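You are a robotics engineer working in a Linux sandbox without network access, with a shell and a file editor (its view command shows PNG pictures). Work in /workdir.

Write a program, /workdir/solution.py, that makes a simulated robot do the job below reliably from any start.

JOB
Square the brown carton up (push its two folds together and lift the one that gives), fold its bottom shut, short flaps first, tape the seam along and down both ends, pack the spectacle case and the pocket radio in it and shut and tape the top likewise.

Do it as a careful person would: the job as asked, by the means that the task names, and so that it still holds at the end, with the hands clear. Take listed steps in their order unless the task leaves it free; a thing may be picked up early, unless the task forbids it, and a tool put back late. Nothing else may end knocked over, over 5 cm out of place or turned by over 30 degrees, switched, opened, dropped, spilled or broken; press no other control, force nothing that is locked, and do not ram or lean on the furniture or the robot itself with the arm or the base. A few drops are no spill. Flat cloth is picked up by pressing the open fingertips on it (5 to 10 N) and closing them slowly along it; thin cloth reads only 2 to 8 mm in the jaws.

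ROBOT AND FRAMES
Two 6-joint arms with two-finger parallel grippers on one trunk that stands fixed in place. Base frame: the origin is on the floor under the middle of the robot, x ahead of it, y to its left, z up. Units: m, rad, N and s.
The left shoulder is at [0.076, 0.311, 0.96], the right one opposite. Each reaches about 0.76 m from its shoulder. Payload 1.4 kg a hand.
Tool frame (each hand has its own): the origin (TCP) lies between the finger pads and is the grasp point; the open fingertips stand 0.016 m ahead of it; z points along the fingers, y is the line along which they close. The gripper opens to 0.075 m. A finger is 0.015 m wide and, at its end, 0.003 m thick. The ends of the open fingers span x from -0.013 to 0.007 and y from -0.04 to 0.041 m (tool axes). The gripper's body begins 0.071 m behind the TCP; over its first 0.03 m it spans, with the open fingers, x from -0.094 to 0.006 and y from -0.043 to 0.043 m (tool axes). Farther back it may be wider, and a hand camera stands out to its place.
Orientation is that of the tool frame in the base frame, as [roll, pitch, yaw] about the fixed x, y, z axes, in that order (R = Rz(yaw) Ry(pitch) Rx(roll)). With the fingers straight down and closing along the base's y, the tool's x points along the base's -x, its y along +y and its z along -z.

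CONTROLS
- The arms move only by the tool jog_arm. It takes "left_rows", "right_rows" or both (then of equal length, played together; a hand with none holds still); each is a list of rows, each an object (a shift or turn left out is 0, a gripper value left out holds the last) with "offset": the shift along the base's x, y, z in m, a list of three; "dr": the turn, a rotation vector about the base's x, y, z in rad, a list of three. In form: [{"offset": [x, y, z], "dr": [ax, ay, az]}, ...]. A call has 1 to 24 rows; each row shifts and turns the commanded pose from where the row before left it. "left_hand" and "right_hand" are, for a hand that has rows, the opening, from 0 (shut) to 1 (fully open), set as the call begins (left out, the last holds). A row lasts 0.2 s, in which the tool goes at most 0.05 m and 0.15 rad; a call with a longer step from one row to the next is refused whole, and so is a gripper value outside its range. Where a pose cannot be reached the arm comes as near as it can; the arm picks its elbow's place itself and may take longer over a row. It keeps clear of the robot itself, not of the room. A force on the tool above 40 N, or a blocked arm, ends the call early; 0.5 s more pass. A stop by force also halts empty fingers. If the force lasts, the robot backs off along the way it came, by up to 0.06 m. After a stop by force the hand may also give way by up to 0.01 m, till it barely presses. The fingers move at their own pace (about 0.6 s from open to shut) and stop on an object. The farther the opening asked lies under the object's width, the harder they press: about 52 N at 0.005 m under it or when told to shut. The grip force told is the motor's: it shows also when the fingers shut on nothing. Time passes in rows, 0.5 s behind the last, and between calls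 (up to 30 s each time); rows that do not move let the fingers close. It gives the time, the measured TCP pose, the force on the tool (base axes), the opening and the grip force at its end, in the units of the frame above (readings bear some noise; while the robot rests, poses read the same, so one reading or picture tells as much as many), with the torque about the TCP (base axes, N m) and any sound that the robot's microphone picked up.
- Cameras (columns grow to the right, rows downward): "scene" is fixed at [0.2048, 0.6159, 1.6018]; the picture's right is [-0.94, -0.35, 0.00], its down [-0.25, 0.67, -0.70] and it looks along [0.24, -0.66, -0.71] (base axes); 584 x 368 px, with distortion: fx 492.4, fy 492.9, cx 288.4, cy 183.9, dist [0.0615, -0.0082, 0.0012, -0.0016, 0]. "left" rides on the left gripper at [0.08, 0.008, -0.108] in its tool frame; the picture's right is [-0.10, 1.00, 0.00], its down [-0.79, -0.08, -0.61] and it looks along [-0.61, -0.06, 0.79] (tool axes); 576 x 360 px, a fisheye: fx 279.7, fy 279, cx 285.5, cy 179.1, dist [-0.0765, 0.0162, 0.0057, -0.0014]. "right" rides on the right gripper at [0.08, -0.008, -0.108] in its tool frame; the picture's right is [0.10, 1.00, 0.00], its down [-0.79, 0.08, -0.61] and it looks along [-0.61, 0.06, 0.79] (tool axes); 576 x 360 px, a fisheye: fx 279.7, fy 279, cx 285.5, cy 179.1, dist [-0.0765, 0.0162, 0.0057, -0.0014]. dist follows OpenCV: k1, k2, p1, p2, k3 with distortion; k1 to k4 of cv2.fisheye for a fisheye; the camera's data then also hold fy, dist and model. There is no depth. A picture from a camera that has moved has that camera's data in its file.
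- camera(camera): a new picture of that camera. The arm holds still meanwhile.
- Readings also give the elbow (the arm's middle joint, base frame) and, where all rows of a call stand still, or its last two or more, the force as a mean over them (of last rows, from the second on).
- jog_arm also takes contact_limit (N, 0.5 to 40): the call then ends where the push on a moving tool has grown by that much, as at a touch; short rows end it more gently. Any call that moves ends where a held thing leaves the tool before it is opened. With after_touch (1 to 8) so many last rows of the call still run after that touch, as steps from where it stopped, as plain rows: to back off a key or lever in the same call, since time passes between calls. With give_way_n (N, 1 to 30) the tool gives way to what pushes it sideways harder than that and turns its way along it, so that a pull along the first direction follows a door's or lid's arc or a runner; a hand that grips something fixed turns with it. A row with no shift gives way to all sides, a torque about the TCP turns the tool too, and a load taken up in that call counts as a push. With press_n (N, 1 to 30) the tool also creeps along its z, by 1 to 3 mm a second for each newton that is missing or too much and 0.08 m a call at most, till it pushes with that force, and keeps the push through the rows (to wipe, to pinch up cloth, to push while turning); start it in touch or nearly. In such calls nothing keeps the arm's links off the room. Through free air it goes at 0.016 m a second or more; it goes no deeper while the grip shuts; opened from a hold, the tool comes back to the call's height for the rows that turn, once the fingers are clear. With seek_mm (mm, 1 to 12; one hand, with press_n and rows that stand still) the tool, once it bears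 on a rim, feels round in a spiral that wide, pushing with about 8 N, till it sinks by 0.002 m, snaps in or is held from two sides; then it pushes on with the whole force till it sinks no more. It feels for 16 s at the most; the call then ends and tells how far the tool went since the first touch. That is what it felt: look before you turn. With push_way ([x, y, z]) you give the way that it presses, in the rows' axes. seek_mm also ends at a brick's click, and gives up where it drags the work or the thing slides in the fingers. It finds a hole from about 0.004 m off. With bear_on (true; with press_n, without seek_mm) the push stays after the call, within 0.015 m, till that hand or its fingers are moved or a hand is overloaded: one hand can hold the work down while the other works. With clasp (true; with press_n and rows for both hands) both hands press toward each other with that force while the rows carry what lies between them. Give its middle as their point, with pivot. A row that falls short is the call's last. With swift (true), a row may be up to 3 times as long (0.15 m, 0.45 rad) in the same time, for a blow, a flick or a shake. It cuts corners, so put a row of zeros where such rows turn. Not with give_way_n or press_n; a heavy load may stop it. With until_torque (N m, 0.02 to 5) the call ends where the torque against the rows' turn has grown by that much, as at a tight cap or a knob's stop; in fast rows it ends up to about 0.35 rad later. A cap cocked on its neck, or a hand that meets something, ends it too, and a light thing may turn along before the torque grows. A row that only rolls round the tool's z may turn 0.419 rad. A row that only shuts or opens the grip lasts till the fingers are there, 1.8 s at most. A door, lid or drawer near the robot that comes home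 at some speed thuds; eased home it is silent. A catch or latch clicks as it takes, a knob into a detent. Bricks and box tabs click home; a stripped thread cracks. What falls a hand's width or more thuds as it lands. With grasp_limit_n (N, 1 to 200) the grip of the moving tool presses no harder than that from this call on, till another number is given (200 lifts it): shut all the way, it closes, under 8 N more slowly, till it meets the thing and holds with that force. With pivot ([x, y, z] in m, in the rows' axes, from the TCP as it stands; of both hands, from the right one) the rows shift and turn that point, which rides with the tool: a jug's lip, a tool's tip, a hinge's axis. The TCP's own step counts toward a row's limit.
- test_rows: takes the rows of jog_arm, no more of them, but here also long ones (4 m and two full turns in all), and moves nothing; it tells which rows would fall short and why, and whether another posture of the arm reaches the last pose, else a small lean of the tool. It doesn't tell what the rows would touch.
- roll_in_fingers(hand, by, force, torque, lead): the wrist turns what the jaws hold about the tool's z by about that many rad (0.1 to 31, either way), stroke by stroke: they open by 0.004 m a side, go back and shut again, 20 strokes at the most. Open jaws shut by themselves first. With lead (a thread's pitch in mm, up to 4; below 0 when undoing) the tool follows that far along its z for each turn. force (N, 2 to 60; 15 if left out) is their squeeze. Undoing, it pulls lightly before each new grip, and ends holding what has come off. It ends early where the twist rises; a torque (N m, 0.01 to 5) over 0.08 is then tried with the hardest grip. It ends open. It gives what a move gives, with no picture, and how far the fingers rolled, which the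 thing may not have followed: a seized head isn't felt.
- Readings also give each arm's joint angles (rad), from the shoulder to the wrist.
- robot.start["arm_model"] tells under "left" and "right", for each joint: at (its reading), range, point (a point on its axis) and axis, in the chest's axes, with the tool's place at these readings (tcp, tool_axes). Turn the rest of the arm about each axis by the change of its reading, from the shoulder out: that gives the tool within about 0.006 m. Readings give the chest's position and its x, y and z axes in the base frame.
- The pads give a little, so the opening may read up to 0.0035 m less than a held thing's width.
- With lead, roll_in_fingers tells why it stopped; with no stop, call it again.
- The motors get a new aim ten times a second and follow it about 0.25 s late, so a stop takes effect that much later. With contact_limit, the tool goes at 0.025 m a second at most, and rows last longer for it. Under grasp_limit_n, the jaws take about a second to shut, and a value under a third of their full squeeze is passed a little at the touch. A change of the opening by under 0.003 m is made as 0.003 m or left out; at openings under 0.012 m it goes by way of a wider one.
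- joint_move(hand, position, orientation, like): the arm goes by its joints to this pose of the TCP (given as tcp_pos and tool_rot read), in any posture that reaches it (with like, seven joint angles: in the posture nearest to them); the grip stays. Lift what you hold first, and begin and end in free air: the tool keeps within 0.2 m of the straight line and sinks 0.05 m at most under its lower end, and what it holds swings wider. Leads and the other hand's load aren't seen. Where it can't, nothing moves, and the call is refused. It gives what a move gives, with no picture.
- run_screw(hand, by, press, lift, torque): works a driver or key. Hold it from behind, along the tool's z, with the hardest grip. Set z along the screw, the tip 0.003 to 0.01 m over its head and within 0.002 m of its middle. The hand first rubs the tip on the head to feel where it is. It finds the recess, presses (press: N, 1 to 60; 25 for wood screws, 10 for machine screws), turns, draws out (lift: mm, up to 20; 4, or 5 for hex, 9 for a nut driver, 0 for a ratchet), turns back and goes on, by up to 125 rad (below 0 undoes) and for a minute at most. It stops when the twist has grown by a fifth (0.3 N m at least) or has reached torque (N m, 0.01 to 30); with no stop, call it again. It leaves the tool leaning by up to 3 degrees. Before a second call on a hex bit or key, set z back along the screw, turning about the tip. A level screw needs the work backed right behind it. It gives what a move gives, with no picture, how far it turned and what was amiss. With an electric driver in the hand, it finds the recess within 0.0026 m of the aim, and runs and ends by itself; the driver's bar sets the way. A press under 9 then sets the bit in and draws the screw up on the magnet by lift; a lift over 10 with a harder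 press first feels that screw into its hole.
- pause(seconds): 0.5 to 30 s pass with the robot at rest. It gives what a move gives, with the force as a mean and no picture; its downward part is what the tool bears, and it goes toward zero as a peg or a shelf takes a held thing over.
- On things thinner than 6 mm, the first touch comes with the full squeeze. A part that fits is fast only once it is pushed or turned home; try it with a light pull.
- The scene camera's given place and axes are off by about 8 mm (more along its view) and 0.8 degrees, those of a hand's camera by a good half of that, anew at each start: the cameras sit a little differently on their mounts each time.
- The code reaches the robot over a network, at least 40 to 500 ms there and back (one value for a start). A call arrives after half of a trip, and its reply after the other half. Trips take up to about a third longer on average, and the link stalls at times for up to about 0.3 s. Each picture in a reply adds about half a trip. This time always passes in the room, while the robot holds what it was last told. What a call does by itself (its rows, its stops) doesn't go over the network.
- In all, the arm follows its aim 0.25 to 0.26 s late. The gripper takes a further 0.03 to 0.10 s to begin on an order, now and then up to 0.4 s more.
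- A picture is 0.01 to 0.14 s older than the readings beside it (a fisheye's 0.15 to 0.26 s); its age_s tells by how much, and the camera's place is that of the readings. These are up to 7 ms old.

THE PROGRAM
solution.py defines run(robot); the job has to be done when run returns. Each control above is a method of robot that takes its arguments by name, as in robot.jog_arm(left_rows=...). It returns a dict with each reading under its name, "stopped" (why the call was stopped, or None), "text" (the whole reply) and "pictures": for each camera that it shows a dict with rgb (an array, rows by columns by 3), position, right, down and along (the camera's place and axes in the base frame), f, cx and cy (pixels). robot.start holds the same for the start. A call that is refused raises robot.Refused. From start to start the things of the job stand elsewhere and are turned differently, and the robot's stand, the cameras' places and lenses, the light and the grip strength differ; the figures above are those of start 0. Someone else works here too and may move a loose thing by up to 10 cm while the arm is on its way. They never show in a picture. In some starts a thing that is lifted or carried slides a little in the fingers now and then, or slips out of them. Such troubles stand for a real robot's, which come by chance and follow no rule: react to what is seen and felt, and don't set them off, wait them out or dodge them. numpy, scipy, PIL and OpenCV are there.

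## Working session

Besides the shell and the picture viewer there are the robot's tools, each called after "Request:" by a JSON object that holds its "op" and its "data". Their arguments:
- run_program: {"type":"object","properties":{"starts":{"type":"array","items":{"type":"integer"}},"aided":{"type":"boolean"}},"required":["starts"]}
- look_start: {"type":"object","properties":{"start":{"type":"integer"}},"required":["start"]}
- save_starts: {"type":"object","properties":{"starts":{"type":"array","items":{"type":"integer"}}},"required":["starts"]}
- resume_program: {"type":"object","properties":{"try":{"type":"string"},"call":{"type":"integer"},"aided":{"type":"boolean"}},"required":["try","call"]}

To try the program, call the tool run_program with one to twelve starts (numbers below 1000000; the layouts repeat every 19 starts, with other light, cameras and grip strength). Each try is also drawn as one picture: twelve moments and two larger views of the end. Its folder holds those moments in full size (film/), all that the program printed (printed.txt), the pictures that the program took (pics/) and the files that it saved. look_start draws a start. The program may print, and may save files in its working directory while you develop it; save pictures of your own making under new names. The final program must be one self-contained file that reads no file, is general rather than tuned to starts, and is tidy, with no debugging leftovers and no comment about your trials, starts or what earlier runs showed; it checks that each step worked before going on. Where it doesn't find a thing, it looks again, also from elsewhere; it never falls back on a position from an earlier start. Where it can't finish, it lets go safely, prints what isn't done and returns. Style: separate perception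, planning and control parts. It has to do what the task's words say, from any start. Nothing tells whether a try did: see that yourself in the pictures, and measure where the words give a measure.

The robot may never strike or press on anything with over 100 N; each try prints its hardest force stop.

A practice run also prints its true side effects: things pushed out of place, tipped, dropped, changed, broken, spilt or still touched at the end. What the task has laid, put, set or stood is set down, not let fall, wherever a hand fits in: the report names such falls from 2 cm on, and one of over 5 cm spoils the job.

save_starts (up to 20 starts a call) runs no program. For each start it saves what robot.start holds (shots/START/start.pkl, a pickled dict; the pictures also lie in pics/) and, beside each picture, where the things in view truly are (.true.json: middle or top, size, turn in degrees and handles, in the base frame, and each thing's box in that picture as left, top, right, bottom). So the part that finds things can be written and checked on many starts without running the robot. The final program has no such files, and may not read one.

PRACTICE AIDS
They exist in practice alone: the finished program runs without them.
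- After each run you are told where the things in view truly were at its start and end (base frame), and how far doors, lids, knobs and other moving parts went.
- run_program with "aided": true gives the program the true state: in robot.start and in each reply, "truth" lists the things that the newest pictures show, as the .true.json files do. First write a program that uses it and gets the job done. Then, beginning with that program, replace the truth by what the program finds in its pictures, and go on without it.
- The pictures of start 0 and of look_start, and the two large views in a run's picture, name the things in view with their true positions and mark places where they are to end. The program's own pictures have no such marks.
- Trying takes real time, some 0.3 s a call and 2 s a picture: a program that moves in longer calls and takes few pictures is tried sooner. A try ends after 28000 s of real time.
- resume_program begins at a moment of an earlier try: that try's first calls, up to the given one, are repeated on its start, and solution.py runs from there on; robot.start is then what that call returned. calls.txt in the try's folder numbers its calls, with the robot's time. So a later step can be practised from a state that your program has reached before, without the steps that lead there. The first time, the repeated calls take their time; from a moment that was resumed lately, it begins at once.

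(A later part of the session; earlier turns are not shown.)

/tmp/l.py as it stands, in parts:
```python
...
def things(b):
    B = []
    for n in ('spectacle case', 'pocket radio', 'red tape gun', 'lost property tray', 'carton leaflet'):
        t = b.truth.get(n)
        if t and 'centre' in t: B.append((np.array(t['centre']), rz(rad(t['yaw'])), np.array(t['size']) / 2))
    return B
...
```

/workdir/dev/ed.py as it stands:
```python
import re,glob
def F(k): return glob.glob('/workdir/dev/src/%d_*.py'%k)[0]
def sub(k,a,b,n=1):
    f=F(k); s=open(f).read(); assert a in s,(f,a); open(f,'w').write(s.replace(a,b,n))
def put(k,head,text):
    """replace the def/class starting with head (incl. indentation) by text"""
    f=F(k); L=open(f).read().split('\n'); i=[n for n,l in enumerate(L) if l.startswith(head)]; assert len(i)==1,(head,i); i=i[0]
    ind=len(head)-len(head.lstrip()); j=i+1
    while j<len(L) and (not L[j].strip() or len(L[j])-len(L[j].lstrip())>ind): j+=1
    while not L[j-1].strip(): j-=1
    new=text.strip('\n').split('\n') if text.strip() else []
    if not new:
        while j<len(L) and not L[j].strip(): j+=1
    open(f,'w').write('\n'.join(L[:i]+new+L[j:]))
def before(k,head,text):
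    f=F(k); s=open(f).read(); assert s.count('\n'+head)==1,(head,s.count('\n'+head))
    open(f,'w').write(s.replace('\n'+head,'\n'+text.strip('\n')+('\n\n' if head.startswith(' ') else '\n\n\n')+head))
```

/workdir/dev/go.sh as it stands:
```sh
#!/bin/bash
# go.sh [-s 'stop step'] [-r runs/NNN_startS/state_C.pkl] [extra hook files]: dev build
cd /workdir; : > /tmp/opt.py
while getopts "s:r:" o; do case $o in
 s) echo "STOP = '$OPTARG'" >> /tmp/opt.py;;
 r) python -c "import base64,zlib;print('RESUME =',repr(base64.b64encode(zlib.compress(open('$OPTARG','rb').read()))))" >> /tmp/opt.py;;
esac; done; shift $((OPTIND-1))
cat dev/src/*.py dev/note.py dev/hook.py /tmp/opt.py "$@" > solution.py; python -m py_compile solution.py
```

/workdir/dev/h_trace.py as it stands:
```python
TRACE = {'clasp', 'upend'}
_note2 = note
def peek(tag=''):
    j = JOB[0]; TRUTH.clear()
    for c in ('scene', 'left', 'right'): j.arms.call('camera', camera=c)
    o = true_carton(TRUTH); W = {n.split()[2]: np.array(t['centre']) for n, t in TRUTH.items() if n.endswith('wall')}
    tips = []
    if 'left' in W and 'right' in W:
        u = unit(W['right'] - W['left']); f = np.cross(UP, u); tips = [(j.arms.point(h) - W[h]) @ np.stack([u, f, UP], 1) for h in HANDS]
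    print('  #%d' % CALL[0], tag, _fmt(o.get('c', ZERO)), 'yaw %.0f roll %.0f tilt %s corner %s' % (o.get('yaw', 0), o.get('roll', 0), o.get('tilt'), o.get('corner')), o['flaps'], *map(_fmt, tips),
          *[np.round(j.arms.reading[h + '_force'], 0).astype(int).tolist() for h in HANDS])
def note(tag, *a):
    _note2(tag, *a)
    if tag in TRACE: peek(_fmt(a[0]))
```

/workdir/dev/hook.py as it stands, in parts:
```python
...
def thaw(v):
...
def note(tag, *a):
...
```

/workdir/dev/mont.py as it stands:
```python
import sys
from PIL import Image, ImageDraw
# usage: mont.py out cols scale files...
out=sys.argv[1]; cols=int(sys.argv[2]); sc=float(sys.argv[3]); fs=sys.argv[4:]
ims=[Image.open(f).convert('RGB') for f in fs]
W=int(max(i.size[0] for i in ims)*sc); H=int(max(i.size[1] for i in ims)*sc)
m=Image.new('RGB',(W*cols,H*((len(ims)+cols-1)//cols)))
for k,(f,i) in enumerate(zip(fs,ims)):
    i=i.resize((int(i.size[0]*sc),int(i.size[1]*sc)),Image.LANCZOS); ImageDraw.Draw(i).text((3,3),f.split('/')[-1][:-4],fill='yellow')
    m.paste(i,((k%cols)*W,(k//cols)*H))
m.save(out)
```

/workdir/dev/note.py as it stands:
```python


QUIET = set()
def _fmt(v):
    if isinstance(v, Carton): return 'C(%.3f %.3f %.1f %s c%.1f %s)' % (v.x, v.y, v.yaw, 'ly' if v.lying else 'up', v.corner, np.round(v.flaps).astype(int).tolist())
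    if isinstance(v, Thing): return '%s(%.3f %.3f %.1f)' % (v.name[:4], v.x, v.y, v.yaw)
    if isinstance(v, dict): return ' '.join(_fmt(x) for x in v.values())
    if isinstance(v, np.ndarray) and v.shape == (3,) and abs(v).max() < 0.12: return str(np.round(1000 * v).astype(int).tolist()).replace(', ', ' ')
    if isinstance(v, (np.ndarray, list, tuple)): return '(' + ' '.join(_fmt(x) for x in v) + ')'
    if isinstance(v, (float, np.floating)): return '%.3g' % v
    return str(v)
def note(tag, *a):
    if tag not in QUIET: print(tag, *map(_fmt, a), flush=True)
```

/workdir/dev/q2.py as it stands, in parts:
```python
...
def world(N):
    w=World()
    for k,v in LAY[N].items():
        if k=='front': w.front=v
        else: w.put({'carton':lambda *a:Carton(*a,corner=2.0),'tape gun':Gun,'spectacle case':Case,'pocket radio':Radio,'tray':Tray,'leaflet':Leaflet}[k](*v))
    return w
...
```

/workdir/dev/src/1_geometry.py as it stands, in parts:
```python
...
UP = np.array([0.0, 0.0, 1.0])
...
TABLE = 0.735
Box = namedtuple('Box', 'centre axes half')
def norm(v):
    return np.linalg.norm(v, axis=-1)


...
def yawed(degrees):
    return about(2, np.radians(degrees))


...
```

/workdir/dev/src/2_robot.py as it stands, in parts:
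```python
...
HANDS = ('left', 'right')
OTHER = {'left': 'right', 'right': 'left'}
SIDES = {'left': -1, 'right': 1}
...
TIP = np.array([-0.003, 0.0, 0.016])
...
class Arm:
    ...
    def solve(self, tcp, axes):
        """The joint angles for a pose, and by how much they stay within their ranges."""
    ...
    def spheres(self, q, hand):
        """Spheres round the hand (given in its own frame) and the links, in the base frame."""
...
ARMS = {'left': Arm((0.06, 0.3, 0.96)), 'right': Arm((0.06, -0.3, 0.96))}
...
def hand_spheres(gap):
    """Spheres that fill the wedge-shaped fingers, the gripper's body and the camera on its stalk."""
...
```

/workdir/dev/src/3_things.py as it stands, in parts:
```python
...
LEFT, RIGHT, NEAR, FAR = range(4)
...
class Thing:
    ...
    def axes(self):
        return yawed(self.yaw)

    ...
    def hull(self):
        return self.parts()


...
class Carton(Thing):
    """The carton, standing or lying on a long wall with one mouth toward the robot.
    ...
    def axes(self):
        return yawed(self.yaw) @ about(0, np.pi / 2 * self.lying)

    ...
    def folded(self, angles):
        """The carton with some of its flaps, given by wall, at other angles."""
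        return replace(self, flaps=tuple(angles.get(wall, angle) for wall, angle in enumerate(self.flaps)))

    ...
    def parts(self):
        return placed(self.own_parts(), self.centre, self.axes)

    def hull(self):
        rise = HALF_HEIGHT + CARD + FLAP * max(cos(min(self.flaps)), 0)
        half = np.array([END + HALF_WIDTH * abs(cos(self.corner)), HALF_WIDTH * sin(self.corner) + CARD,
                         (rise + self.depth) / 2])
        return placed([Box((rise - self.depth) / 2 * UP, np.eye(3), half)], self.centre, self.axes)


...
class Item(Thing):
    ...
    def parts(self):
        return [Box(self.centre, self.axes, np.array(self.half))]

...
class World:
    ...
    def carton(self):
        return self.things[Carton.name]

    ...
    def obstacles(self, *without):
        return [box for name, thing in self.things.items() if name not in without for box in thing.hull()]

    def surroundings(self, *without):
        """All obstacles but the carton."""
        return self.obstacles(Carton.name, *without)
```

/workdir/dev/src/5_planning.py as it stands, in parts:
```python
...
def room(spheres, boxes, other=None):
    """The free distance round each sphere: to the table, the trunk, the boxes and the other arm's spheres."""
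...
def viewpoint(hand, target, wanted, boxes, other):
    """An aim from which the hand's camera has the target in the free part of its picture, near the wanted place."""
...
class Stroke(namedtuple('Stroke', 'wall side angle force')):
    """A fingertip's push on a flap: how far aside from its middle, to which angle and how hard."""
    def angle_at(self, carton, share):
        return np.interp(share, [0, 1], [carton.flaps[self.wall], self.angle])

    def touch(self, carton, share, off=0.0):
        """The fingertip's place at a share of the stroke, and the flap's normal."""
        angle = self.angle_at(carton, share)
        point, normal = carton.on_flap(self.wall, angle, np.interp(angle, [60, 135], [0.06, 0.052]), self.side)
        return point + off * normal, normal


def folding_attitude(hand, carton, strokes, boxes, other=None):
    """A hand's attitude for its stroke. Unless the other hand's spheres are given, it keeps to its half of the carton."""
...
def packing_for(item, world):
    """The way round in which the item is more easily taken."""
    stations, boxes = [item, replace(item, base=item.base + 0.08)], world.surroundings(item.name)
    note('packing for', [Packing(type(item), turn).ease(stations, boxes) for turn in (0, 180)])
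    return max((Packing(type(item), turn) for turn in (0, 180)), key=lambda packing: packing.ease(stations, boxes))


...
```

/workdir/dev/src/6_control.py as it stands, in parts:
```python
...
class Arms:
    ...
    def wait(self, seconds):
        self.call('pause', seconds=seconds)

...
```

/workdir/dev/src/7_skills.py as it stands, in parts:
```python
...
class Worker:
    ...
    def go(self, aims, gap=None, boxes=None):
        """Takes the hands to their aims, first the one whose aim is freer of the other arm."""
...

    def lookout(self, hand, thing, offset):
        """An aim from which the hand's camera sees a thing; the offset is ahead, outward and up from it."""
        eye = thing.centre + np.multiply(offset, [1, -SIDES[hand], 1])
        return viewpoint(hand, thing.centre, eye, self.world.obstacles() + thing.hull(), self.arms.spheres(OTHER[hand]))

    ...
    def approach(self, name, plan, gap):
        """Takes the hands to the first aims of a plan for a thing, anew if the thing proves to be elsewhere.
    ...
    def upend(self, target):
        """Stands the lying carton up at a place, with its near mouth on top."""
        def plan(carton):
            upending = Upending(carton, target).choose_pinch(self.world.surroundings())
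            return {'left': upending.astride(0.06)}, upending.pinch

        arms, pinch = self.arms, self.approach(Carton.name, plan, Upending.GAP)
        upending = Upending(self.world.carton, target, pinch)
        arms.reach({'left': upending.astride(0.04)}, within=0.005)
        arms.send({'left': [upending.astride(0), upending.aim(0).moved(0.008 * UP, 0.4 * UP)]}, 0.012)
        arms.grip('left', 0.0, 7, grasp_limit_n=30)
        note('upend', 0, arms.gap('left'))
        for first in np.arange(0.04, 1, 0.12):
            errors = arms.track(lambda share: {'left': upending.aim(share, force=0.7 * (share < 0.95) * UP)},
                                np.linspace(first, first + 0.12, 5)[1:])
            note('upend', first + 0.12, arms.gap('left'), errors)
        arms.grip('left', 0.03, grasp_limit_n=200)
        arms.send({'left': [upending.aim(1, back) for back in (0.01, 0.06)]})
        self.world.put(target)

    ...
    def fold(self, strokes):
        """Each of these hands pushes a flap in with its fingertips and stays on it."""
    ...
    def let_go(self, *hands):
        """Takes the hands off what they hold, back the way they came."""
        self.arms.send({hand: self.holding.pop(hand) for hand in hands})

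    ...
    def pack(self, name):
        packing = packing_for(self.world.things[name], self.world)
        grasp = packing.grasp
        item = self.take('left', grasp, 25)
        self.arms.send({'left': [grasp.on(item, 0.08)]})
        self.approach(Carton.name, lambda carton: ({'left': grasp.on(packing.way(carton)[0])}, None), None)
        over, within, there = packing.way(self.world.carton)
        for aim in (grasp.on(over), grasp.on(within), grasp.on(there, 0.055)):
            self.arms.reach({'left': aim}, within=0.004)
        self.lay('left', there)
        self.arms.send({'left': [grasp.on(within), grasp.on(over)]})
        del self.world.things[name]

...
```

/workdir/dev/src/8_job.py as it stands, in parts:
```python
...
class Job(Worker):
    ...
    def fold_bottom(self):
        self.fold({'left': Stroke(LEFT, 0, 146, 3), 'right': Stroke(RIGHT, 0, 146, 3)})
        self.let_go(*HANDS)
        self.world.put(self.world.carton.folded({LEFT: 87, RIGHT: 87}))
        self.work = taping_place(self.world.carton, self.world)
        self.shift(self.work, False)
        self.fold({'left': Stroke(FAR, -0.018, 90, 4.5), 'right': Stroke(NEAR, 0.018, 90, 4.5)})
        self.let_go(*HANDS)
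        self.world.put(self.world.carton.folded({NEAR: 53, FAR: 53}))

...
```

Request:
{"op": "resume_program", "data": {"try": "051_start0", "call": 63, "aided": true}}

```text
start 0: the program ran to its end; ended at 156 s after 72 calls; force stops 0; side effects: carton left bottom is still touched; carton right bottom is still touched; carton front bottom is still touched; carton back bottom is still touched; picture: runs/055_start0/film.png
truly, at the start (base frame, m): brown carton middle [0.52, -0.091, 0.737], turned -121.0 degrees; spectacle case middle [0.456, 0.22, 0.757], turned 0.0 degrees; brown carton inside top [0.486, -0.071, 0.813], turned -121.0 degrees; pocket radio middle [0.538, 0.217, 0.77], turned 86.0 degrees; brown carton right wall middle [0.425, -0.25, 0.739], turned to 2.0 degrees (shut 90.0, open 0.0); brown carton right bottom flap middle [0.357, -0.209, 0.739], turned to -0.0 degrees (shut 90.0, open 0.0); red tape gun middle [0.497, -0.593, 0.764], turned -3.0 degrees; brown carton back wall middle [0.443, -0.22, 0.746], turned to 178.0 degrees (shut 90.0, open 0.0); brown carton back bottom flap middle [0.371, -0.177, 0.746], turned to 0.0 degrees (shut 90.0, open 0.0); brown carton back top flap middle [0.515, -0.263, 0.746], turned to 0.0 degrees (shut 90.0, open 0.0); lost property tray middle [0.496, 0.218, 0.742], turned -2.0 degrees
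truly, at the end (base frame, m): brown carton middle [0.388, -0.144, 0.856], turned -58.0 degrees; spectacle case middle [0.456, 0.22, 0.757], turned 0.0 degrees; brown carton inside top [0.453, -0.104, 0.896], turned -58.0 degrees; pocket radio middle [0.538, 0.217, 0.77], turned 86.0 degrees; brown carton left bottom flap middle [0.405, -0.024, 0.868], turned to 142.5 degrees (shut 90.0, open 0.0); brown carton right bottom flap middle [0.493, -0.171, 0.874], turned to 129.2 degrees (shut 90.0, open 0.0); brown carton left wall middle [0.391, -0.005, 0.856], turned to 93.1 degrees (shut 90.0, open 0.0); brown carton right wall middle [0.51, -0.195, 0.856], turned to 93.1 degrees (shut 90.0, open 0.0); brown carton left top flap middle [0.392, -0.006, 0.777], turned to 1.1 degrees (shut 90.0, open 0.0); brown carton back wall middle [0.513, -0.056, 0.856], turned to 86.9 degrees (shut 90.0, open 0.0); brown carton front bottom flap middle [0.387, -0.145, 0.94], turned to -1.1 degrees (shut 90.0, open 0.0); brown carton right top flap middle [0.51, -0.195, 0.776], turned to -0.0 degrees (shut 90.0, open 0.0); brown carton back bottom flap middle [0.517, -0.054, 0.94], turned to -6.8 degrees (shut 90.0, open 0.0); brown carton front top flap middle [0.387, -0.144, 0.773], turned to -0.2 degrees (shut 90.0, open 0.0); brown carton back top flap middle [0.511, -0.057, 0.773], turned to 3.6 degrees (shut 90.0, open 0.0); lost property tray middle [0.496, 0.218, 0.742], turned -2.0 degrees
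truly, parts that move: brown carton right wall turns from 90 (shut) to 0 (open) degrees: 2 at the start, 2 to 93.1 on the way, 93.1 at the end; brown carton right bottom flap turns from 90 (shut) to 0 (open) degrees: -0 at the start, -0 to 129.2 on the way, 129.2 at the end; brown carton back wall turns from 90 (shut) to 0 (open) degrees: 178 at the start, 86.9 to 178 on the way, 86.9 at the end; brown carton back bottom flap turns from 90 (shut) to 0 (open) degrees: 0 at the start, -11.2 to 1.2 on the way, -6.8 at the end; brown carton back top flap turns from 90 (shut) to 0 (open) degrees: 0 at the start, -0.1 to 4.2 on the way, 3.6 at the end; brown carton right top flap turns from 90 (shut) to 0 (open) degrees: -0 at the start, -0 to -0 on the way, -0 at the end; brown carton left bottom flap turns from 90 (shut) to 0 (open) degrees: 0 at the start, 0 to 142.5 on the way, 142.5 at the end; brown carton left wall turns from 90 (shut) to 0 (open) degrees: 89.2 at the start, 64.6 to 93.1 on the way, 93.1 at the end
#63 standing it bottom up
folding place 0.998 (0.42 -0.131 -80)
upending 0.721 (53.2 -14.2 18)
  #68 look ok 0.98/5.0 C(0.498 -0.068 -92.9 ly c88.7 [0, 1, 2, 0]) ERR -5 -1 z0.814 y-0.3 t0 c=89 b:0/-0/0/0 t:1/-0/-/0
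  #74 0 (0.502 -0.068 0.822) yaw -93 roll 0 tilt 7 corner 88.3 b:0/-0/-0/-9 t:1/-0/-/0 [113 -92 97] [115 -8 63] [0, 0, 0] [0, 0, 0]
  #78 0.16 (0.498 -0.073 0.85) yaw -91 roll -1 tilt 21 corner 87.7 b:0/-0/-0/-3 t:1/-0/3/0 [114 -69 111] [109 -11 36] [2, -2, -2] [0, 0, -1]
  #82 0.28 (0.471 -0.089 0.864) yaw -89 roll -1 tilt 31 corner 87.4 b:0/-0/-0/-2 t:1/-0/-/0 [114 -50 120] [93 9 24] [0, 1, -2] [0, 0, 0]
  #86 0.4 (0.458 -0.089 0.873) yaw -85 roll -4 tilt 36 corner 87.1 b:0/4/-0/-8 t:1/-0/-/0 (0.113 -0.0352 0.122) [95 10 22] [1, 0, -1] [3, -1, 2]
  #90 0.52 (0.437 -0.0845 0.879) yaw -83 roll -4 tilt 48 corner 77.3 b:0/7/-0/-9 t:1/-0/-/0 (0.126 -0.00929 0.122) [108 26 18] [-5, 8, -3] [2, -3, 1]
  #94 0.64 (0.402 -0.0955 0.883) yaw -82 roll -4 tilt 67 corner 75.6 b:0/9/-0/-5 t:1/-0/1/0 (0.128 0.0271 0.117) [110 54 14] [-3, 6, -2] [1, -4, 0]
  #98 0.76 (0.383 -0.111 0.887) yaw -81 roll -2 tilt 80 corner 75.8 b:0/10/-0/-5 t:1/-0/1/0 (0.128 0.0532 0.11) [108 71 7] [-7, 10, -2] [5, -4, 1]
  #102 0.88 (0.394 -0.12 0.883) yaw -87 roll 3 tilt 90 corner 76.0 b:0/9/-0/-8 t:1/-0/1/0 (0.129 0.077 0.106) [101 91 4] [-10, 10, -1] [4, -8, -2]
  #106 1 (0.448 -0.11 0.857) yaw -79 roll 0 tilt 90 corner 64.6 b:0/3/-0/1 t:1/-0/1/1 (0.142 0.0615 0.102) [89 3 32] [6, -1, 4] [1, -2, 1]
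  #112 look ok 0.63/5.1 C(0.440 -0.101 -79.1 up c72.2 [0, 2, -2, 7]) ERR -7 -1 z0.856 y-0.4 t90 c=71 b:0/2/-0/1 t:1/-0/1/1
#112 folding the bottom shut
  #118 look ok 0.89/4.9 C(0.443 -0.097 -78.0 up c69.5 [-4, 5, -1, 3]) ERR -6 -0 z0.856 y-0.2 t90 c=72 b:0/2/-0/1 t:1/-0/1/1
#135 FAIL Trouble('a flap does not fold') ['fold_bottom:1900', 'fold:1765']
end #135 t=156 cpu=4
```

```bash
cd /workdir/dev && python - <<'E'
from ed import *
put(7,'    def lookout','''
    def lookout(self, hand, thing, offset, boxes=()):
        """An aim from which the hand's camera sees a thing; the offset is ahead, outward and up from it."""
        eye = thing.centre + np.multiply(offset, [1, -SIDES[hand], 1])
        return viewpoint(hand, thing.centre, eye, [*self.world.obstacles(), *thing.hull(), *boxes],
                         self.arms.spheres(OTHER[hand]))

    def stand_by(self, hand, carton):
        """Takes an idle hand to where it sees the carton and leaves room round it and above it."""
        kept_free = Box(carton.place + TABLE * UP, yawed(carton.yaw), np.array([0.17, 0.17, 0.42]))
        self.go({hand: self.lookout(hand, carton, (-0.13, 0.32, 0.22), [kept_free])})
''')
sub(7,'''        arms, pinch = self.arms, self.approach(''','''        self.stand_by('right', min(self.world.carton, target, key=lambda carton: carton.y))
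        arms, pinch = self.arms, self.approach(''')
sub(7,'''        packing = packing_for(self.world.things[name], self.world)
''','''        self.stand_by('right', self.world.carton)
        packing = packing_for(self.world.things[name], self.world)
''')
E
cd ..;  dev/go.sh -s 'laying the tape' -r runs/051_start0/state_63.pkl dev/h_trace.py && echo ok
```

```text
ok
```

Request:
{"op": "resume_program", "data": {"try": "051_start0", "call": 63, "aided": true}}

```text
start 0: the program ran to its end; ended at 158 s after 73 calls; force stops 0; side effects: carton left bottom is still touched; carton right bottom is still touched; carton front bottom is still touched; picture: runs/056_start0/film.png
truly, at the start (base frame, m): brown carton middle [0.52, -0.091, 0.737], turned -121.0 degrees; spectacle case middle [0.456, 0.22, 0.757], turned 0.0 degrees; brown carton inside top [0.486, -0.071, 0.813], turned -121.0 degrees; pocket radio middle [0.538, 0.217, 0.77], turned 86.0 degrees; brown carton right wall middle [0.425, -0.25, 0.739], turned to 2.0 degrees (shut 90.0, open 0.0); brown carton right bottom flap middle [0.357, -0.209, 0.739], turned to -0.0 degrees (shut 90.0, open 0.0); red tape gun middle [0.497, -0.593, 0.764], turned -3.0 degrees; brown carton back wall middle [0.443, -0.22, 0.746], turned to 178.0 degrees (shut 90.0, open 0.0); brown carton back bottom flap middle [0.371, -0.177, 0.746], turned to 0.0 degrees (shut 90.0, open 0.0); brown carton back top flap middle [0.515, -0.263, 0.746], turned to 0.0 degrees (shut 90.0, open 0.0); lost property tray middle [0.496, 0.218, 0.742], turned -2.0 degrees
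truly, at the end (base frame, m): brown carton middle [0.351, -0.147, 0.856], turned -78.0 degrees; spectacle case middle [0.456, 0.22, 0.757], turned 0.0 degrees; pocket radio middle [0.538, 0.217, 0.77], turned 86.0 degrees; brown carton right bottom flap middle [0.445, -0.215, 0.873], turned to 130.8 degrees (shut 90.0, open 0.0); brown carton left bottom flap middle [0.408, -0.051, 0.87], turned to 137.3 degrees (shut 90.0, open 0.0); brown carton left wall middle [0.404, -0.025, 0.856], turned to 87.3 degrees (shut 90.0, open 0.0); brown carton right wall middle [0.45, -0.244, 0.856], turned to 87.3 degrees (shut 90.0, open 0.0); brown carton back wall middle [0.503, -0.122, 0.856], turned to 92.7 degrees (shut 90.0, open 0.0); brown carton left top flap middle [0.404, -0.026, 0.777], turned to 1.3 degrees (shut 90.0, open 0.0); brown carton right top flap middle [0.45, -0.244, 0.777], turned to -0.0 degrees (shut 90.0, open 0.0); brown carton front bottom flap middle [0.355, -0.146, 0.94], turned to 5.6 degrees (shut 90.0, open 0.0); brown carton back bottom flap middle [0.504, -0.122, 0.94], turned to -1.4 degrees (shut 90.0, open 0.0); brown carton front top flap middle [0.351, -0.147, 0.773], turned to 0.4 degrees (shut 90.0, open 0.0); brown carton back top flap middle [0.502, -0.122, 0.773], turned to 1.0 degrees (shut 90.0, open 0.0); lost property tray middle [0.496, 0.218, 0.742], turned -2.0 degrees; carton leaflet middle [0.827, -0.213, 0.868], turned -90.0 degrees
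truly, parts that move: brown carton right wall turns from 90 (shut) to 0 (open) degrees: 2 at the start, 2 to 89.2 on the way, 87.3 at the end; brown carton right bottom flap turns from 90 (shut) to 0 (open) degrees: -0 at the start, -0 to 130.8 on the way, 130.8 at the end; brown carton back wall turns from 90 (shut) to 0 (open) degrees: 178 at the start, 90.8 to 178 on the way, 92.7 at the end; brown carton back bottom flap turns from 90 (shut) to 0 (open) degrees: 0 at the start, -8.8 to 0 on the way, -1.4 at the end; brown carton back top flap turns from 90 (shut) to 0 (open) degrees: 0 at the start, 0 to 1.2 on the way, 1 at the end; brown carton right top flap turns from 90 (shut) to 0 (open) degrees: -0 at the start, -0 to -0 on the way, -0 at the end; brown carton left bottom flap turns from 90 (shut) to 0 (open) degrees: 0 at the start, 0 to 137.3 on the way, 137.3 at the end; brown carton left wall turns from 90 (shut) to 0 (open) degrees: 89.2 at the start, 85.9 to 89.2 on the way, 87.3 at the end
#63 standing it bottom up
folding place 0.998 (0.42 -0.131 -80)
upending 0.721 (53.2 -14.2 18)
  #69 look ok 0.96/4.9 C(0.498 -0.070 -92.9 ly c88.3 [0, 1, 1, 0]) ERR -5 -2 z0.814 y-0.3 t0 c=89 b:0/-0/0/0 t:1/-0/-/0
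  #75 0 (0.502 -0.0685 0.822) yaw -93 roll 0 tilt 7 corner 88.2 b:0/-0/-0/-9 t:1/-0/-/0 [115 -91 97] (0.168 -0.217 0.126) [1, 0, 0] [1, -1, 1]
  #79 0.16 (0.497 -0.0735 0.849) yaw -91 roll -0 tilt 21 corner 87.5 b:0/-0/-0/-3 t:1/-0/3/0 [117 -69 112] (0.157 -0.219 0.0995) [1, 1, -2] [0, -1, 1]
  #83 0.28 (0.472 -0.089 0.864) yaw -89 roll -1 tilt 31 corner 87.4 b:0/-0/-0/-2 t:1/-0/2/0 [116 -51 119] (0.131 -0.204 0.0865) [0, 0, -2] [0, -1, 0]
  #87 0.4 (0.446 -0.103 0.885) yaw -86 roll -1 tilt 43 corner 87.4 b:0/-0/-0/-2 t:1/-0/1/0 (0.116 -0.0247 0.126) (0.11 -0.188 0.0654) [-2, 2, -1] [1, 0, 2]
  #91 0.52 (0.422 -0.118 0.89) yaw -84 roll -1 tilt 56 corner 87.4 b:0/-0/-0/-2 t:1/-0/1/0 (0.115 0.00501 0.127) (0.0908 -0.171 0.0604) [-2, 2, -1] [0, -2, 1]
  #95 0.64 (0.403 -0.128 0.893) yaw -82 roll -1 tilt 69 corner 87.4 b:0/-0/-0/-2 t:1/-0/1/0 (0.113 0.0324 0.121) (0.0757 -0.159 0.0574) [-4, 4, -3] [1, -2, 1]
  #99 0.76 (0.389 -0.134 0.887) yaw -79 roll -0 tilt 81 corner 87.4 b:0/-0/-0/-2 t:1/-0/1/0 [114 57 112] (0.0661 -0.152 0.0624) [-6, 4, -4] [0, -1, 1]
  #103 0.88 (0.417 -0.129 0.865) yaw -79 roll -1 tilt 92 corner 87.4 b:0/-0/-0/-2 t:1/-0/1/0 [113 76 97] (0.0649 -0.181 0.0844) [-5, 2, -3] [0, -1, 1]
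  #107 1 (0.423 -0.131 0.859) yaw -79 roll 0 tilt 91 corner 87.3 b:0/-0/-0/-0 t:1/-0/1/0 [115 73 100] (0.0635 -0.186 0.0895) [1, -1, 2] [1, -1, 1]
  #113 look ok 0.95/4.9 C(0.416 -0.134 -80.0 up c86.4 [0, 0, 0, 1]) ERR -6 -3 z0.856 y-0.9 t90 c=87 b:0/-0/-0/-0 t:1/-0/1/0
#113 folding the bottom shut
  #119 look ok 0.89/4.7 C(0.416 -0.133 -79.9 up c86.1 [1, -7, 0, 0]) ERR -6 -2 z0.856 y-0.7 t90 c=87 b:0/-0/-0/-0 t:1/-0/1/0
#136 FAIL Trouble('a flap does not fold') ['fold_bottom:1908', 'fold:1772']
end #136 t=158 cpu=4
```

```bash
cd /workdir && grep -v upend runs/056_start0/detail.txt | tail -22; python dev/mont.py /tmp/m.png 3 1 runs/056_start0/pics/117_*.png runs/056_start0/pics/118_*.png runs/056_start0/pics/119_*.png runs/056_start0/film/11*.png
```

```text
STEP standing it bottom up
#63 t=91 standing it bottom up
STEP folding the bottom shut
#113 t=127 folding the bottom shut
attitude left 0.591
attitude right 0.564
fold 0 [0 -3 1] [-1 3 -1]
fold 0.0714 [-2 3 0] [1 -3 -2]
fold 0.143 [-2 7 -2] [3 -6 -1]
fold 0.214 [-2 7 -2] [3 -8 0]
fold 0.286 [-1 2 -3] [2 -3 -1]
fold 0.357 [-1 3 -2] [1 -3 1]
fold 0.429 [0 3 -2] [-1 1 2]
fold 0.5 [1 2 -1] [-3 5 1]
fold 0.571 [2 -1 2] [-3 3 1]
fold 0.643 [2 -3 1] [-3 2 -2]
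fold 0.714 [3 -4 2] [-3 1 1]
fold 0.786 [3 -5 2] [-2 1 -1]
fold 0.857 [2 -5 2] [1 3 0]
fold 0.929 [2 -7 4] [5 7 8]
fold 1 [2 -7 7] [8 8 13]
fold 1 [0 -4 4] [8 4 10]Traceback (most recent call last):
  File "/workdir/dev/mont.py", line 5, in <module>
    ims=[Image.open(f).convert('RGB') for f in fs]
         ~~~~~~~~~~^^^
    fp = builtins.open(filename, "rb")
FileNotFoundError: [Errno 2] No such file or directory: 'runs/056_start0/pics/118_*.png'
```

View /workdir/runs/056_start0/film.png

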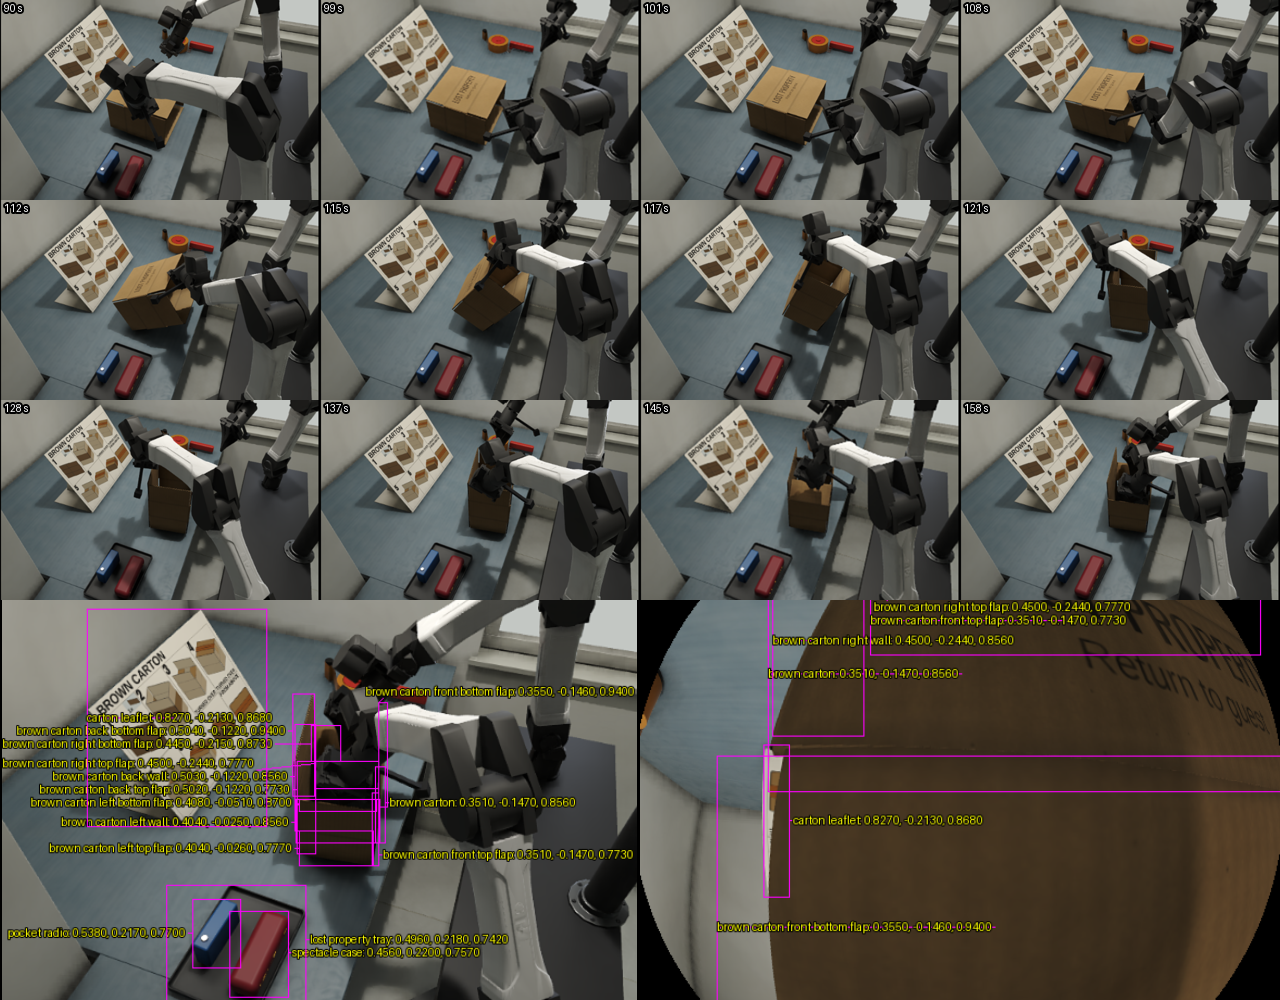

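```bash
cd /workdir/dev && cat > off.py <<'E'
# offline: all src + hook helpers
import sys,glob,pickle,json,time
OFFLINE=1
for f in sorted(glob.glob('/workdir/dev/src/*.py'))+['/workdir/dev/note.py','/workdir/dev/hook.py']: exec(compile(open(f).read(),f,'exec'))
def looks(r): return pickle.load(open(glob.glob(f'/workdir/runs/{r}*/looks.pkl')[0],'rb'))
def state(r,c): return thaw(pickle.load(open(glob.glob(f'/workdir/runs/{r}*/state_{c}.pkl')[0],'rb')))
E
cat > q6.py <<'E'
exec(open('/workdir/dev/off.py').read()); QUIET.discard('attitude')
w=thaw(looks('056')[-1]['world']); c=w.carton; print(_fmt(c))
st={'left': Stroke(LEFT, 0, 146, 3), 'right': Stroke(RIGHT, 0, 146, 3)}
for h in HANDS:
    f,s=folding_attitude(h,c,st,w.surroundings())
    for share in (0,.5,.75,1):
        R=f(share); p=st[h].touch(c,share,.004)[0]; q,m=ARMS[h].solve(p-R@TIP,R); sh=hand_spheres(0); S=ARMS[h].spheres(q,sh)
        free=room(S,c.folded({s.wall:s.angle_at(c,share) for s in st.values()}).parts())
        need=np.minimum(.25*np.r_[norm((sh[:,:3]-TIP)*[1,0,1]),np.ones(5)],.02); e=free/need; o=np.argsort(e)[:3]
        print(h,share,'m %.2f'%m,(c.axes.T@R).round(2).T[[0,2]].tolist(),[(sh[i,:3].tolist(),round(free[i]*1000),round(e[i],2)) for i in o if i<len(sh)],'cam',(1000*free[-8:-5]).round())
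E
python q6.py | sed 's/np.float64//g'; ls ../runs/056_start0/pics | tail -8; python - <<'E'
import json
print(open('/workdir/runs/056_start0/calls.txt').read()[-200:])
E
```

```text
C(0.416 -0.134 -80.0 up c86.4 [0, 0, 0, 1])
attitude left 0.591
left 0 m 1.00 [[-0.06, -0.86, -0.51], [0.43, 0.44, -0.79]] [([-0.022, -0.002, 0.0], 8, (1.25)), ([0.003, -0.002, 0.0], 6, (1.31)), ([0.002, -0.005, -0.02], 13, (1.41))] cam [80. 85. 88.]
left 0.5 m 0.85 [[0.05, -0.87, -0.48], [0.28, 0.48, -0.83]] [([-0.008, 0.033, -0.085], 22, (1.11)), ([-0.008, 0.0, -0.085], 25, (1.27)), ([-0.007, -0.015, -0.058], 26, (1.42))] cam [53. 44. 37.]
left 0.75 m 0.85 [[0.1, -0.88, -0.47], [0.21, 0.48, -0.85]] [([-0.008, -0.033, -0.085], 11, (0.57)), ([-0.008, 0.0, -0.085], 11, (0.57)), ([-0.008, 0.033, -0.085], 12, (0.59))] cam [53. 38. 13.]
left 1 m 0.88 [[0.15, -0.87, -0.47], [0.13, 0.49, -0.86]] [([0.03, 0.0, -0.12], 10, (0.52)), ([-0.007, 0.015, -0.058], 10, (0.55)), ([-0.008, 0.033, -0.085], 11, (0.55))] cam [52. 37. 10.]
attitude right 0.564
right 0 m 0.76 [[-0.13, -0.87, -0.47], [-0.39, 0.48, -0.78]] [([0.003, 0.002, 0.0], 6, (1.29)), ([-0.022, 0.002, 0.0], 9, (1.44)), ([0.002, 0.005, -0.02], 13, (1.47))] cam [78. 84. 88.]
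right 0.5 m 1.01 [[-0.08, -0.86, -0.5], [-0.21, 0.51, -0.83]] [([-0.008, -0.033, -0.085], 25, (1.25)), ([-0.008, 0.0, -0.085], 28, (1.4)), ([-0.008, 0.033, -0.085], 32, (1.62))] cam [49. 41. 35.]
right 0.75 m 0.97 [[-0.05, -0.85, -0.52], [-0.12, 0.52, -0.85]] [([0.03, 0.0, -0.12], 10, (0.5)), ([-0.008, 0.033, -0.085], 14, (0.69)), ([-0.008, 0.0, -0.085], 14, (0.72))] cam [49. 35. 10.]
right 1 m 0.89 [[-0.02, -0.85, -0.53], [-0.02, 0.53, -0.85]] [([-0.044, 0.0, -0.12], 10, (0.51)), ([0.03, 0.0, -0.12], 11, (0.56)), ([-0.008, 0.0, -0.085], 12, (0.61))] cam [51. 37. 11.]
131_scene.json
131_scene.png
136_left.json
136_left.png
137_right.json
137_right.png
138_scene.json
138_scene.png
127 147.2 s jog_arm
128 148.5 s jog_arm
129 149.7 s jog_arm
130 150.9 s jog_arm
131 152.1 s jog_arm
132 153.3 s jog_arm
133 154.5 s jog_arm
134 155.7 s jog_arm
135 156.9 s jog_arm
136 158.1 s jog_arm
```

```bash
cd /workdir/dev && cat > q6.py <<'E'
exec(open('/workdir/dev/off.py').read())
for x,y,w in ((.42,-.13,-80),(.42,-.13,-65),(.48,-.14,-80),(.45,-.2,-80),(.46,-.25,-85),(.45,-.2,-65)):
    c=Carton(x,y,w,lying=False); out=[]
    for side in (0,.015,.03,.045):
        st={'left': Stroke(LEFT, side, 146, 3), 'right': Stroke(RIGHT, side, 146, 3)}
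        out.append('%.2f/%.2f'%tuple(folding_attitude(h,c,st,[])[1] for h in HANDS))
    print(x,y,w,*out)
E
time python q6.py
```

```text
0.42 -0.13 -80 0.55/0.62 0.43/0.44 0.11/0.10 0.51/0.08
0.42 -0.13 -65 0.51/0.62 0.47/0.44 0.53/0.06 0.57/0.03
0.48 -0.14 -80 0.58/0.63 0.41/0.45 0.11/0.10 0.48/0.08
0.45 -0.2 -80 0.57/0.63 0.39/0.45 0.13/0.10 0.40/0.08
0.46 -0.25 -85 0.26/0.63 0.17/0.43 0.02/0.17 -0.01/0.08
0.45 -0.2 -65 0.49/0.45 0.29/0.20 0.47/0.10 0.48/0.07
real	0m25.990s
user	0m26.094s
sys	0m0.076s
```

```bash
cd /workdir/dev && python - <<'E'
from ed import *
sub(5,"np.interp(angle, [60, 135], [0.06, 0.052])","np.interp(angle, [60, 130], [0.06, 0.045])")
sub(8,'''        self.fold({'left': Stroke(LEFT, 0, 146, 3), 'right': Stroke(RIGHT, 0, 146, 3)})
        self.let_go(*HANDS)
''','''        self.fold({'left': Stroke(LEFT, 0, 137, 4), 'right': Stroke(RIGHT, 0, 137, 4)})
        note('peek', 'held')
        self.arms.wait(5)
        self.let_go(*HANDS)
        note('peek', 'rest')
''')
E
cd ..; sed -i "s/^TRACE = .*/TRACE = {'clasp', 'peek'}/" dev/h_trace.py;  dev/go.sh -s 'taping the bottom' -r runs/056_start0/state_113.pkl dev/h_trace.py && echo ok
```

```text
ok
```

Request:
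{"op": "resume_program", "data": {"try": "056_start0", "call": 113, "aided": true}}

```text
start 0: the program ran to its end; ended at 224 s after 86 calls; force stops 0; side effects: carton back bottom is still touched; carton front bottom is still touched; picture: runs/057_start0/film.png
truly, at the start (base frame, m): brown carton middle [0.52, -0.091, 0.737], turned -121.0 degrees; spectacle case middle [0.456, 0.22, 0.757], turned 0.0 degrees; brown carton inside top [0.486, -0.071, 0.813], turned -121.0 degrees; pocket radio middle [0.538, 0.217, 0.77], turned 86.0 degrees; brown carton right wall middle [0.425, -0.25, 0.739], turned to 2.0 degrees (shut 90.0, open 0.0); brown carton right bottom flap middle [0.357, -0.209, 0.739], turned to -0.0 degrees (shut 90.0, open 0.0); red tape gun middle [0.497, -0.593, 0.764], turned -3.0 degrees; brown carton back wall middle [0.443, -0.22, 0.746], turned to 178.0 degrees (shut 90.0, open 0.0); brown carton back bottom flap middle [0.371, -0.177, 0.746], turned to 0.0 degrees (shut 90.0, open 0.0); brown carton back top flap middle [0.515, -0.263, 0.746], turned to 0.0 degrees (shut 90.0, open 0.0); lost property tray middle [0.496, 0.218, 0.742], turned -2.0 degrees
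truly, at the end (base frame, m): brown carton middle [0.418, -0.194, 0.856], turned -38.0 degrees; spectacle case middle [0.456, 0.22, 0.757], turned 0.0 degrees; brown carton inside top [0.465, -0.133, 0.896], turned -38.0 degrees; pocket radio middle [0.538, 0.217, 0.77], turned 86.0 degrees; brown carton front bottom flap middle [0.424, -0.186, 0.939], turned to 13.7 degrees (shut 90.0, open 0.0); brown carton back bottom flap middle [0.507, -0.079, 0.939], turned to 13.7 degrees (shut 90.0, open 0.0); brown carton back wall middle [0.513, -0.072, 0.856], turned to 90.1 degrees (shut 90.0, open 0.0); brown carton right bottom flap middle [0.524, -0.179, 0.906], turned to 78.1 degrees (shut 90.0, open 0.0); brown carton left bottom flap middle [0.407, -0.087, 0.906], turned to 78.2 degrees (shut 90.0, open 0.0); brown carton right wall middle [0.554, -0.202, 0.856], turned to 89.9 degrees (shut 90.0, open 0.0); brown carton left wall middle [0.377, -0.064, 0.856], turned to 89.9 degrees (shut 90.0, open 0.0); brown carton front top flap middle [0.418, -0.194, 0.773], turned to -0.7 degrees (shut 90.0, open 0.0); brown carton back top flap middle [0.511, -0.074, 0.773], turned to 3.5 degrees (shut 90.0, open 0.0); brown carton right top flap middle [0.554, -0.202, 0.777], turned to -0.0 degrees (shut 90.0, open 0.0); brown carton left top flap middle [0.378, -0.065, 0.777], turned to 1.3 degrees (shut 90.0, open 0.0); lost property tray middle [0.496, 0.218, 0.742], turned -2.0 degrees
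truly, parts that move: brown carton right wall turns from 90 (shut) to 0 (open) degrees: 2 at the start, 2 to 89.9 on the way, 89.9 at the end; brown carton right bottom flap turns from 90 (shut) to 0 (open) degrees: -0 at the start, -0 to 129.8 on the way, 78.1 at the end; brown carton back wall turns from 90 (shut) to 0 (open) degrees: 178 at the start, 90.1 to 178 on the way, 90.1 at the end; brown carton back bottom flap turns from 90 (shut) to 0 (open) degrees: 0 at the start, -8.8 to 13.7 on the way, 13.7 at the end; brown carton back top flap turns from 90 (shut) to 0 (open) degrees: 0 at the start, 0 to 3.5 on the way, 3.5 at the end; brown carton right top flap turns from 90 (shut) to 0 (open) degrees: -0 at the start, -0 to -0 on the way, -0 at the end; brown carton left bottom flap turns from 90 (shut) to 0 (open) degrees: 0 at the start, 0 to 131.1 on the way, 78.2 at the end; brown carton left wall turns from 90 (shut) to 0 (open) degrees: 89.2 at the start, 86.1 to 89.9 on the way, 89.9 at the end
#113 folding the bottom shut
  #119 look ok 0.89/4.6 C(0.416 -0.133 -79.9 up c86.1 [-7, -7, 0, 0]) ERR -6 -1 z0.856 y-0.7 t90 c=87 b:0/-0/-0/-0 t:1/-0/1/0
peek held
  #139 held (0.426 -0.131 0.856) yaw -79 roll 0 tilt 90 corner 87.4 b:131/130/0/-1 t:1/-0/1/1 [39 -8 14] [-38 -4 18] [2, -4, 2] [-1, 4, 6]
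peek rest
  #144 rest (0.426 -0.131 0.856) yaw -79 roll 0 tilt 90 corner 87.4 b:79/78/0/-1 t:1/-0/0/1 (0.0385 -0.00974 0.147) (-0.0321 0.00119 0.139) [-2, 4, -3] [-3, 0, -3]
taping place 0.984 (0.45 -0.141 -47.3)
  #150 look ok 0.86/4.5 C(0.418 -0.135 -79.4 up c87.8 [87, 89, 1, -1]) ERR -8 -4 z0.856 y-0.8 t90 c=87 b:79/78/0/-1 t:1/-0/0/1
  #156 0 (0.429 -0.131 0.856) yaw -78 roll 0 tilt 90 corner 87.4 b:79/78/0/-1 t:1/-0/0/1 [1 -6 22] [6 -14 17] [-1, 4, 1] [1, -4, -1]
  #160 0 (0.429 -0.131 0.856) yaw -78 roll 0 tilt 90 corner 87.4 b:79/78/0/-1 t:1/-0/-/1 [0 -6 22] [6 -14 17] [-2, 5, 1] [0, -3, 1]
  #164 0.2 (0.43 -0.13 0.856) yaw -77 roll 0 tilt 90 corner 87.4 b:79/78/0/-1 t:1/-0/0/1 [1 -7 22] [5 -17 25] [1, 4, -1] [-1, -1, 1]
  #168 0.4 (0.44 -0.133 0.856) yaw -67 roll 0 tilt 90 corner 87.4 b:79/78/0/-1 t:1/-0/0/1 [-1 -10 28] [3 -15 29] [0, 1, 0] [-3, -1, 0]
  #172 0.6 (0.449 -0.136 0.857) yaw -59 roll 0 tilt 90 corner 87.4 b:79/78/0/-1 t:1/-0/0/1 [-3 -13 32] [1 -8 27] [0, 4, 0] [-1, -1, 0]
  #176 0.8 (0.457 -0.138 0.857) yaw -48 roll 0 tilt 90 corner 87.4 b:79/78/0/-1 t:1/-0/0/1 [-6 -13 33] [-2 -8 27] [-1, 2, 0] [-2, -1, 0]
  #180 0.8 (0.457 -0.139 0.857) yaw -47 roll 0 tilt 90 corner 87.4 b:79/78/0/-1 t:1/-0/0/1 [-6 -11 33] [-2 -7 27] [-4, 3, 0] [2, -2, -1]
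  #184 1 (0.46 -0.142 0.856) yaw -46 roll 0 tilt 90 corner 87.4 b:79/78/0/-1 t:1/-0/0/1 [-7 -10 33] [-2 -7 26] [-3, 4, 4] [-2, -1, 2]
  #193 look ok 0.83/4.6 C(0.450 -0.143 -46.1 up c87.3 [84, 91, 1, -4]) ERR -8 -3 z0.856 y-0.4 t90 c=87 b:79/78/0/-1 t:1/-0/0/1
#199 FAIL Trouble('a flap does not fold') ['fold_bottom:1916', 'fold:1772']
end #199 t=224 cpu=7
```

```bash
cd /workdir/dev; sed -i 's/np.interp(angle, \[60, 130\], \[0.06, 0.045\])/np.interp(angle, [60, 140], [0.06, 0.042])/' src/5_planning.py; cat > q6.py <<'E'
exec(open('/workdir/dev/off.py').read())
for x,y,w in eval(sys.argv[1]):
    c=Carton(x,y,w,lying=False); out=[]
    for side in (-.045,-.03,-.015,0):
        st={'left': Stroke(LEFT, side, 148, 3), 'right': Stroke(RIGHT, side, 148, 3)}
        r=[folding_attitude(h,c,st,[]) for h in HANDS]
        out.append('%.2f/%.2f'%(r[0][1],r[1][1])+'(%.0f)'%np.degrees(np.arcsin(r[1][0](1)[:,2]@c.across)))
    print(x,y,w,*out)
E
export OMP_NUM_THREADS=1 OPENBLAS_NUM_THREADS=1; python q6.py "(.42,-.13,-80),(.42,-.13,-65),(.48,-.14,-80),(.38,-.1,-85)" & python q6.py "(.45,-.2,-80),(.46,-.25,-85),(.45,-.2,-65),(.45,-.14,-50)"; wait
```

```text
0.42 -0.13 -80 0.87/0.93(-3) 0.75/0.80(3) 0.59/0.59(22) 0.63/0.63(31)
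0.42 -0.13 -65 0.80/0.75(-3) 0.74/0.75(2) 0.49/0.53(22) 0.63/0.63(31)
0.48 -0.14 -80 0.64/0.87(-2) 0.59/0.79(3) 0.59/0.59(22) 0.63/0.65(31)
0.38 -0.1 -85 0.90/0.96(-3) 0.77/0.80(3) 0.58/0.58(22) 0.65/0.64(31)
0.45 -0.2 -80 0.51/0.85(-3) 0.54/0.79(3) 0.58/0.60(22) 0.60/0.65(31)
0.46 -0.25 -85 0.07/0.83(-5) 0.19/0.79(3) 0.29/0.58(22) -0.18/0.65(31)
0.45 -0.2 -65 0.56/0.25(5) 0.56/0.46(13) 0.56/0.56(22) 0.56/0.51(30)
0.45 -0.14 -50 0.75/-0.36(71) 0.71/0.18(15) 0.59/0.39(22) 0.59/0.11(23)
```

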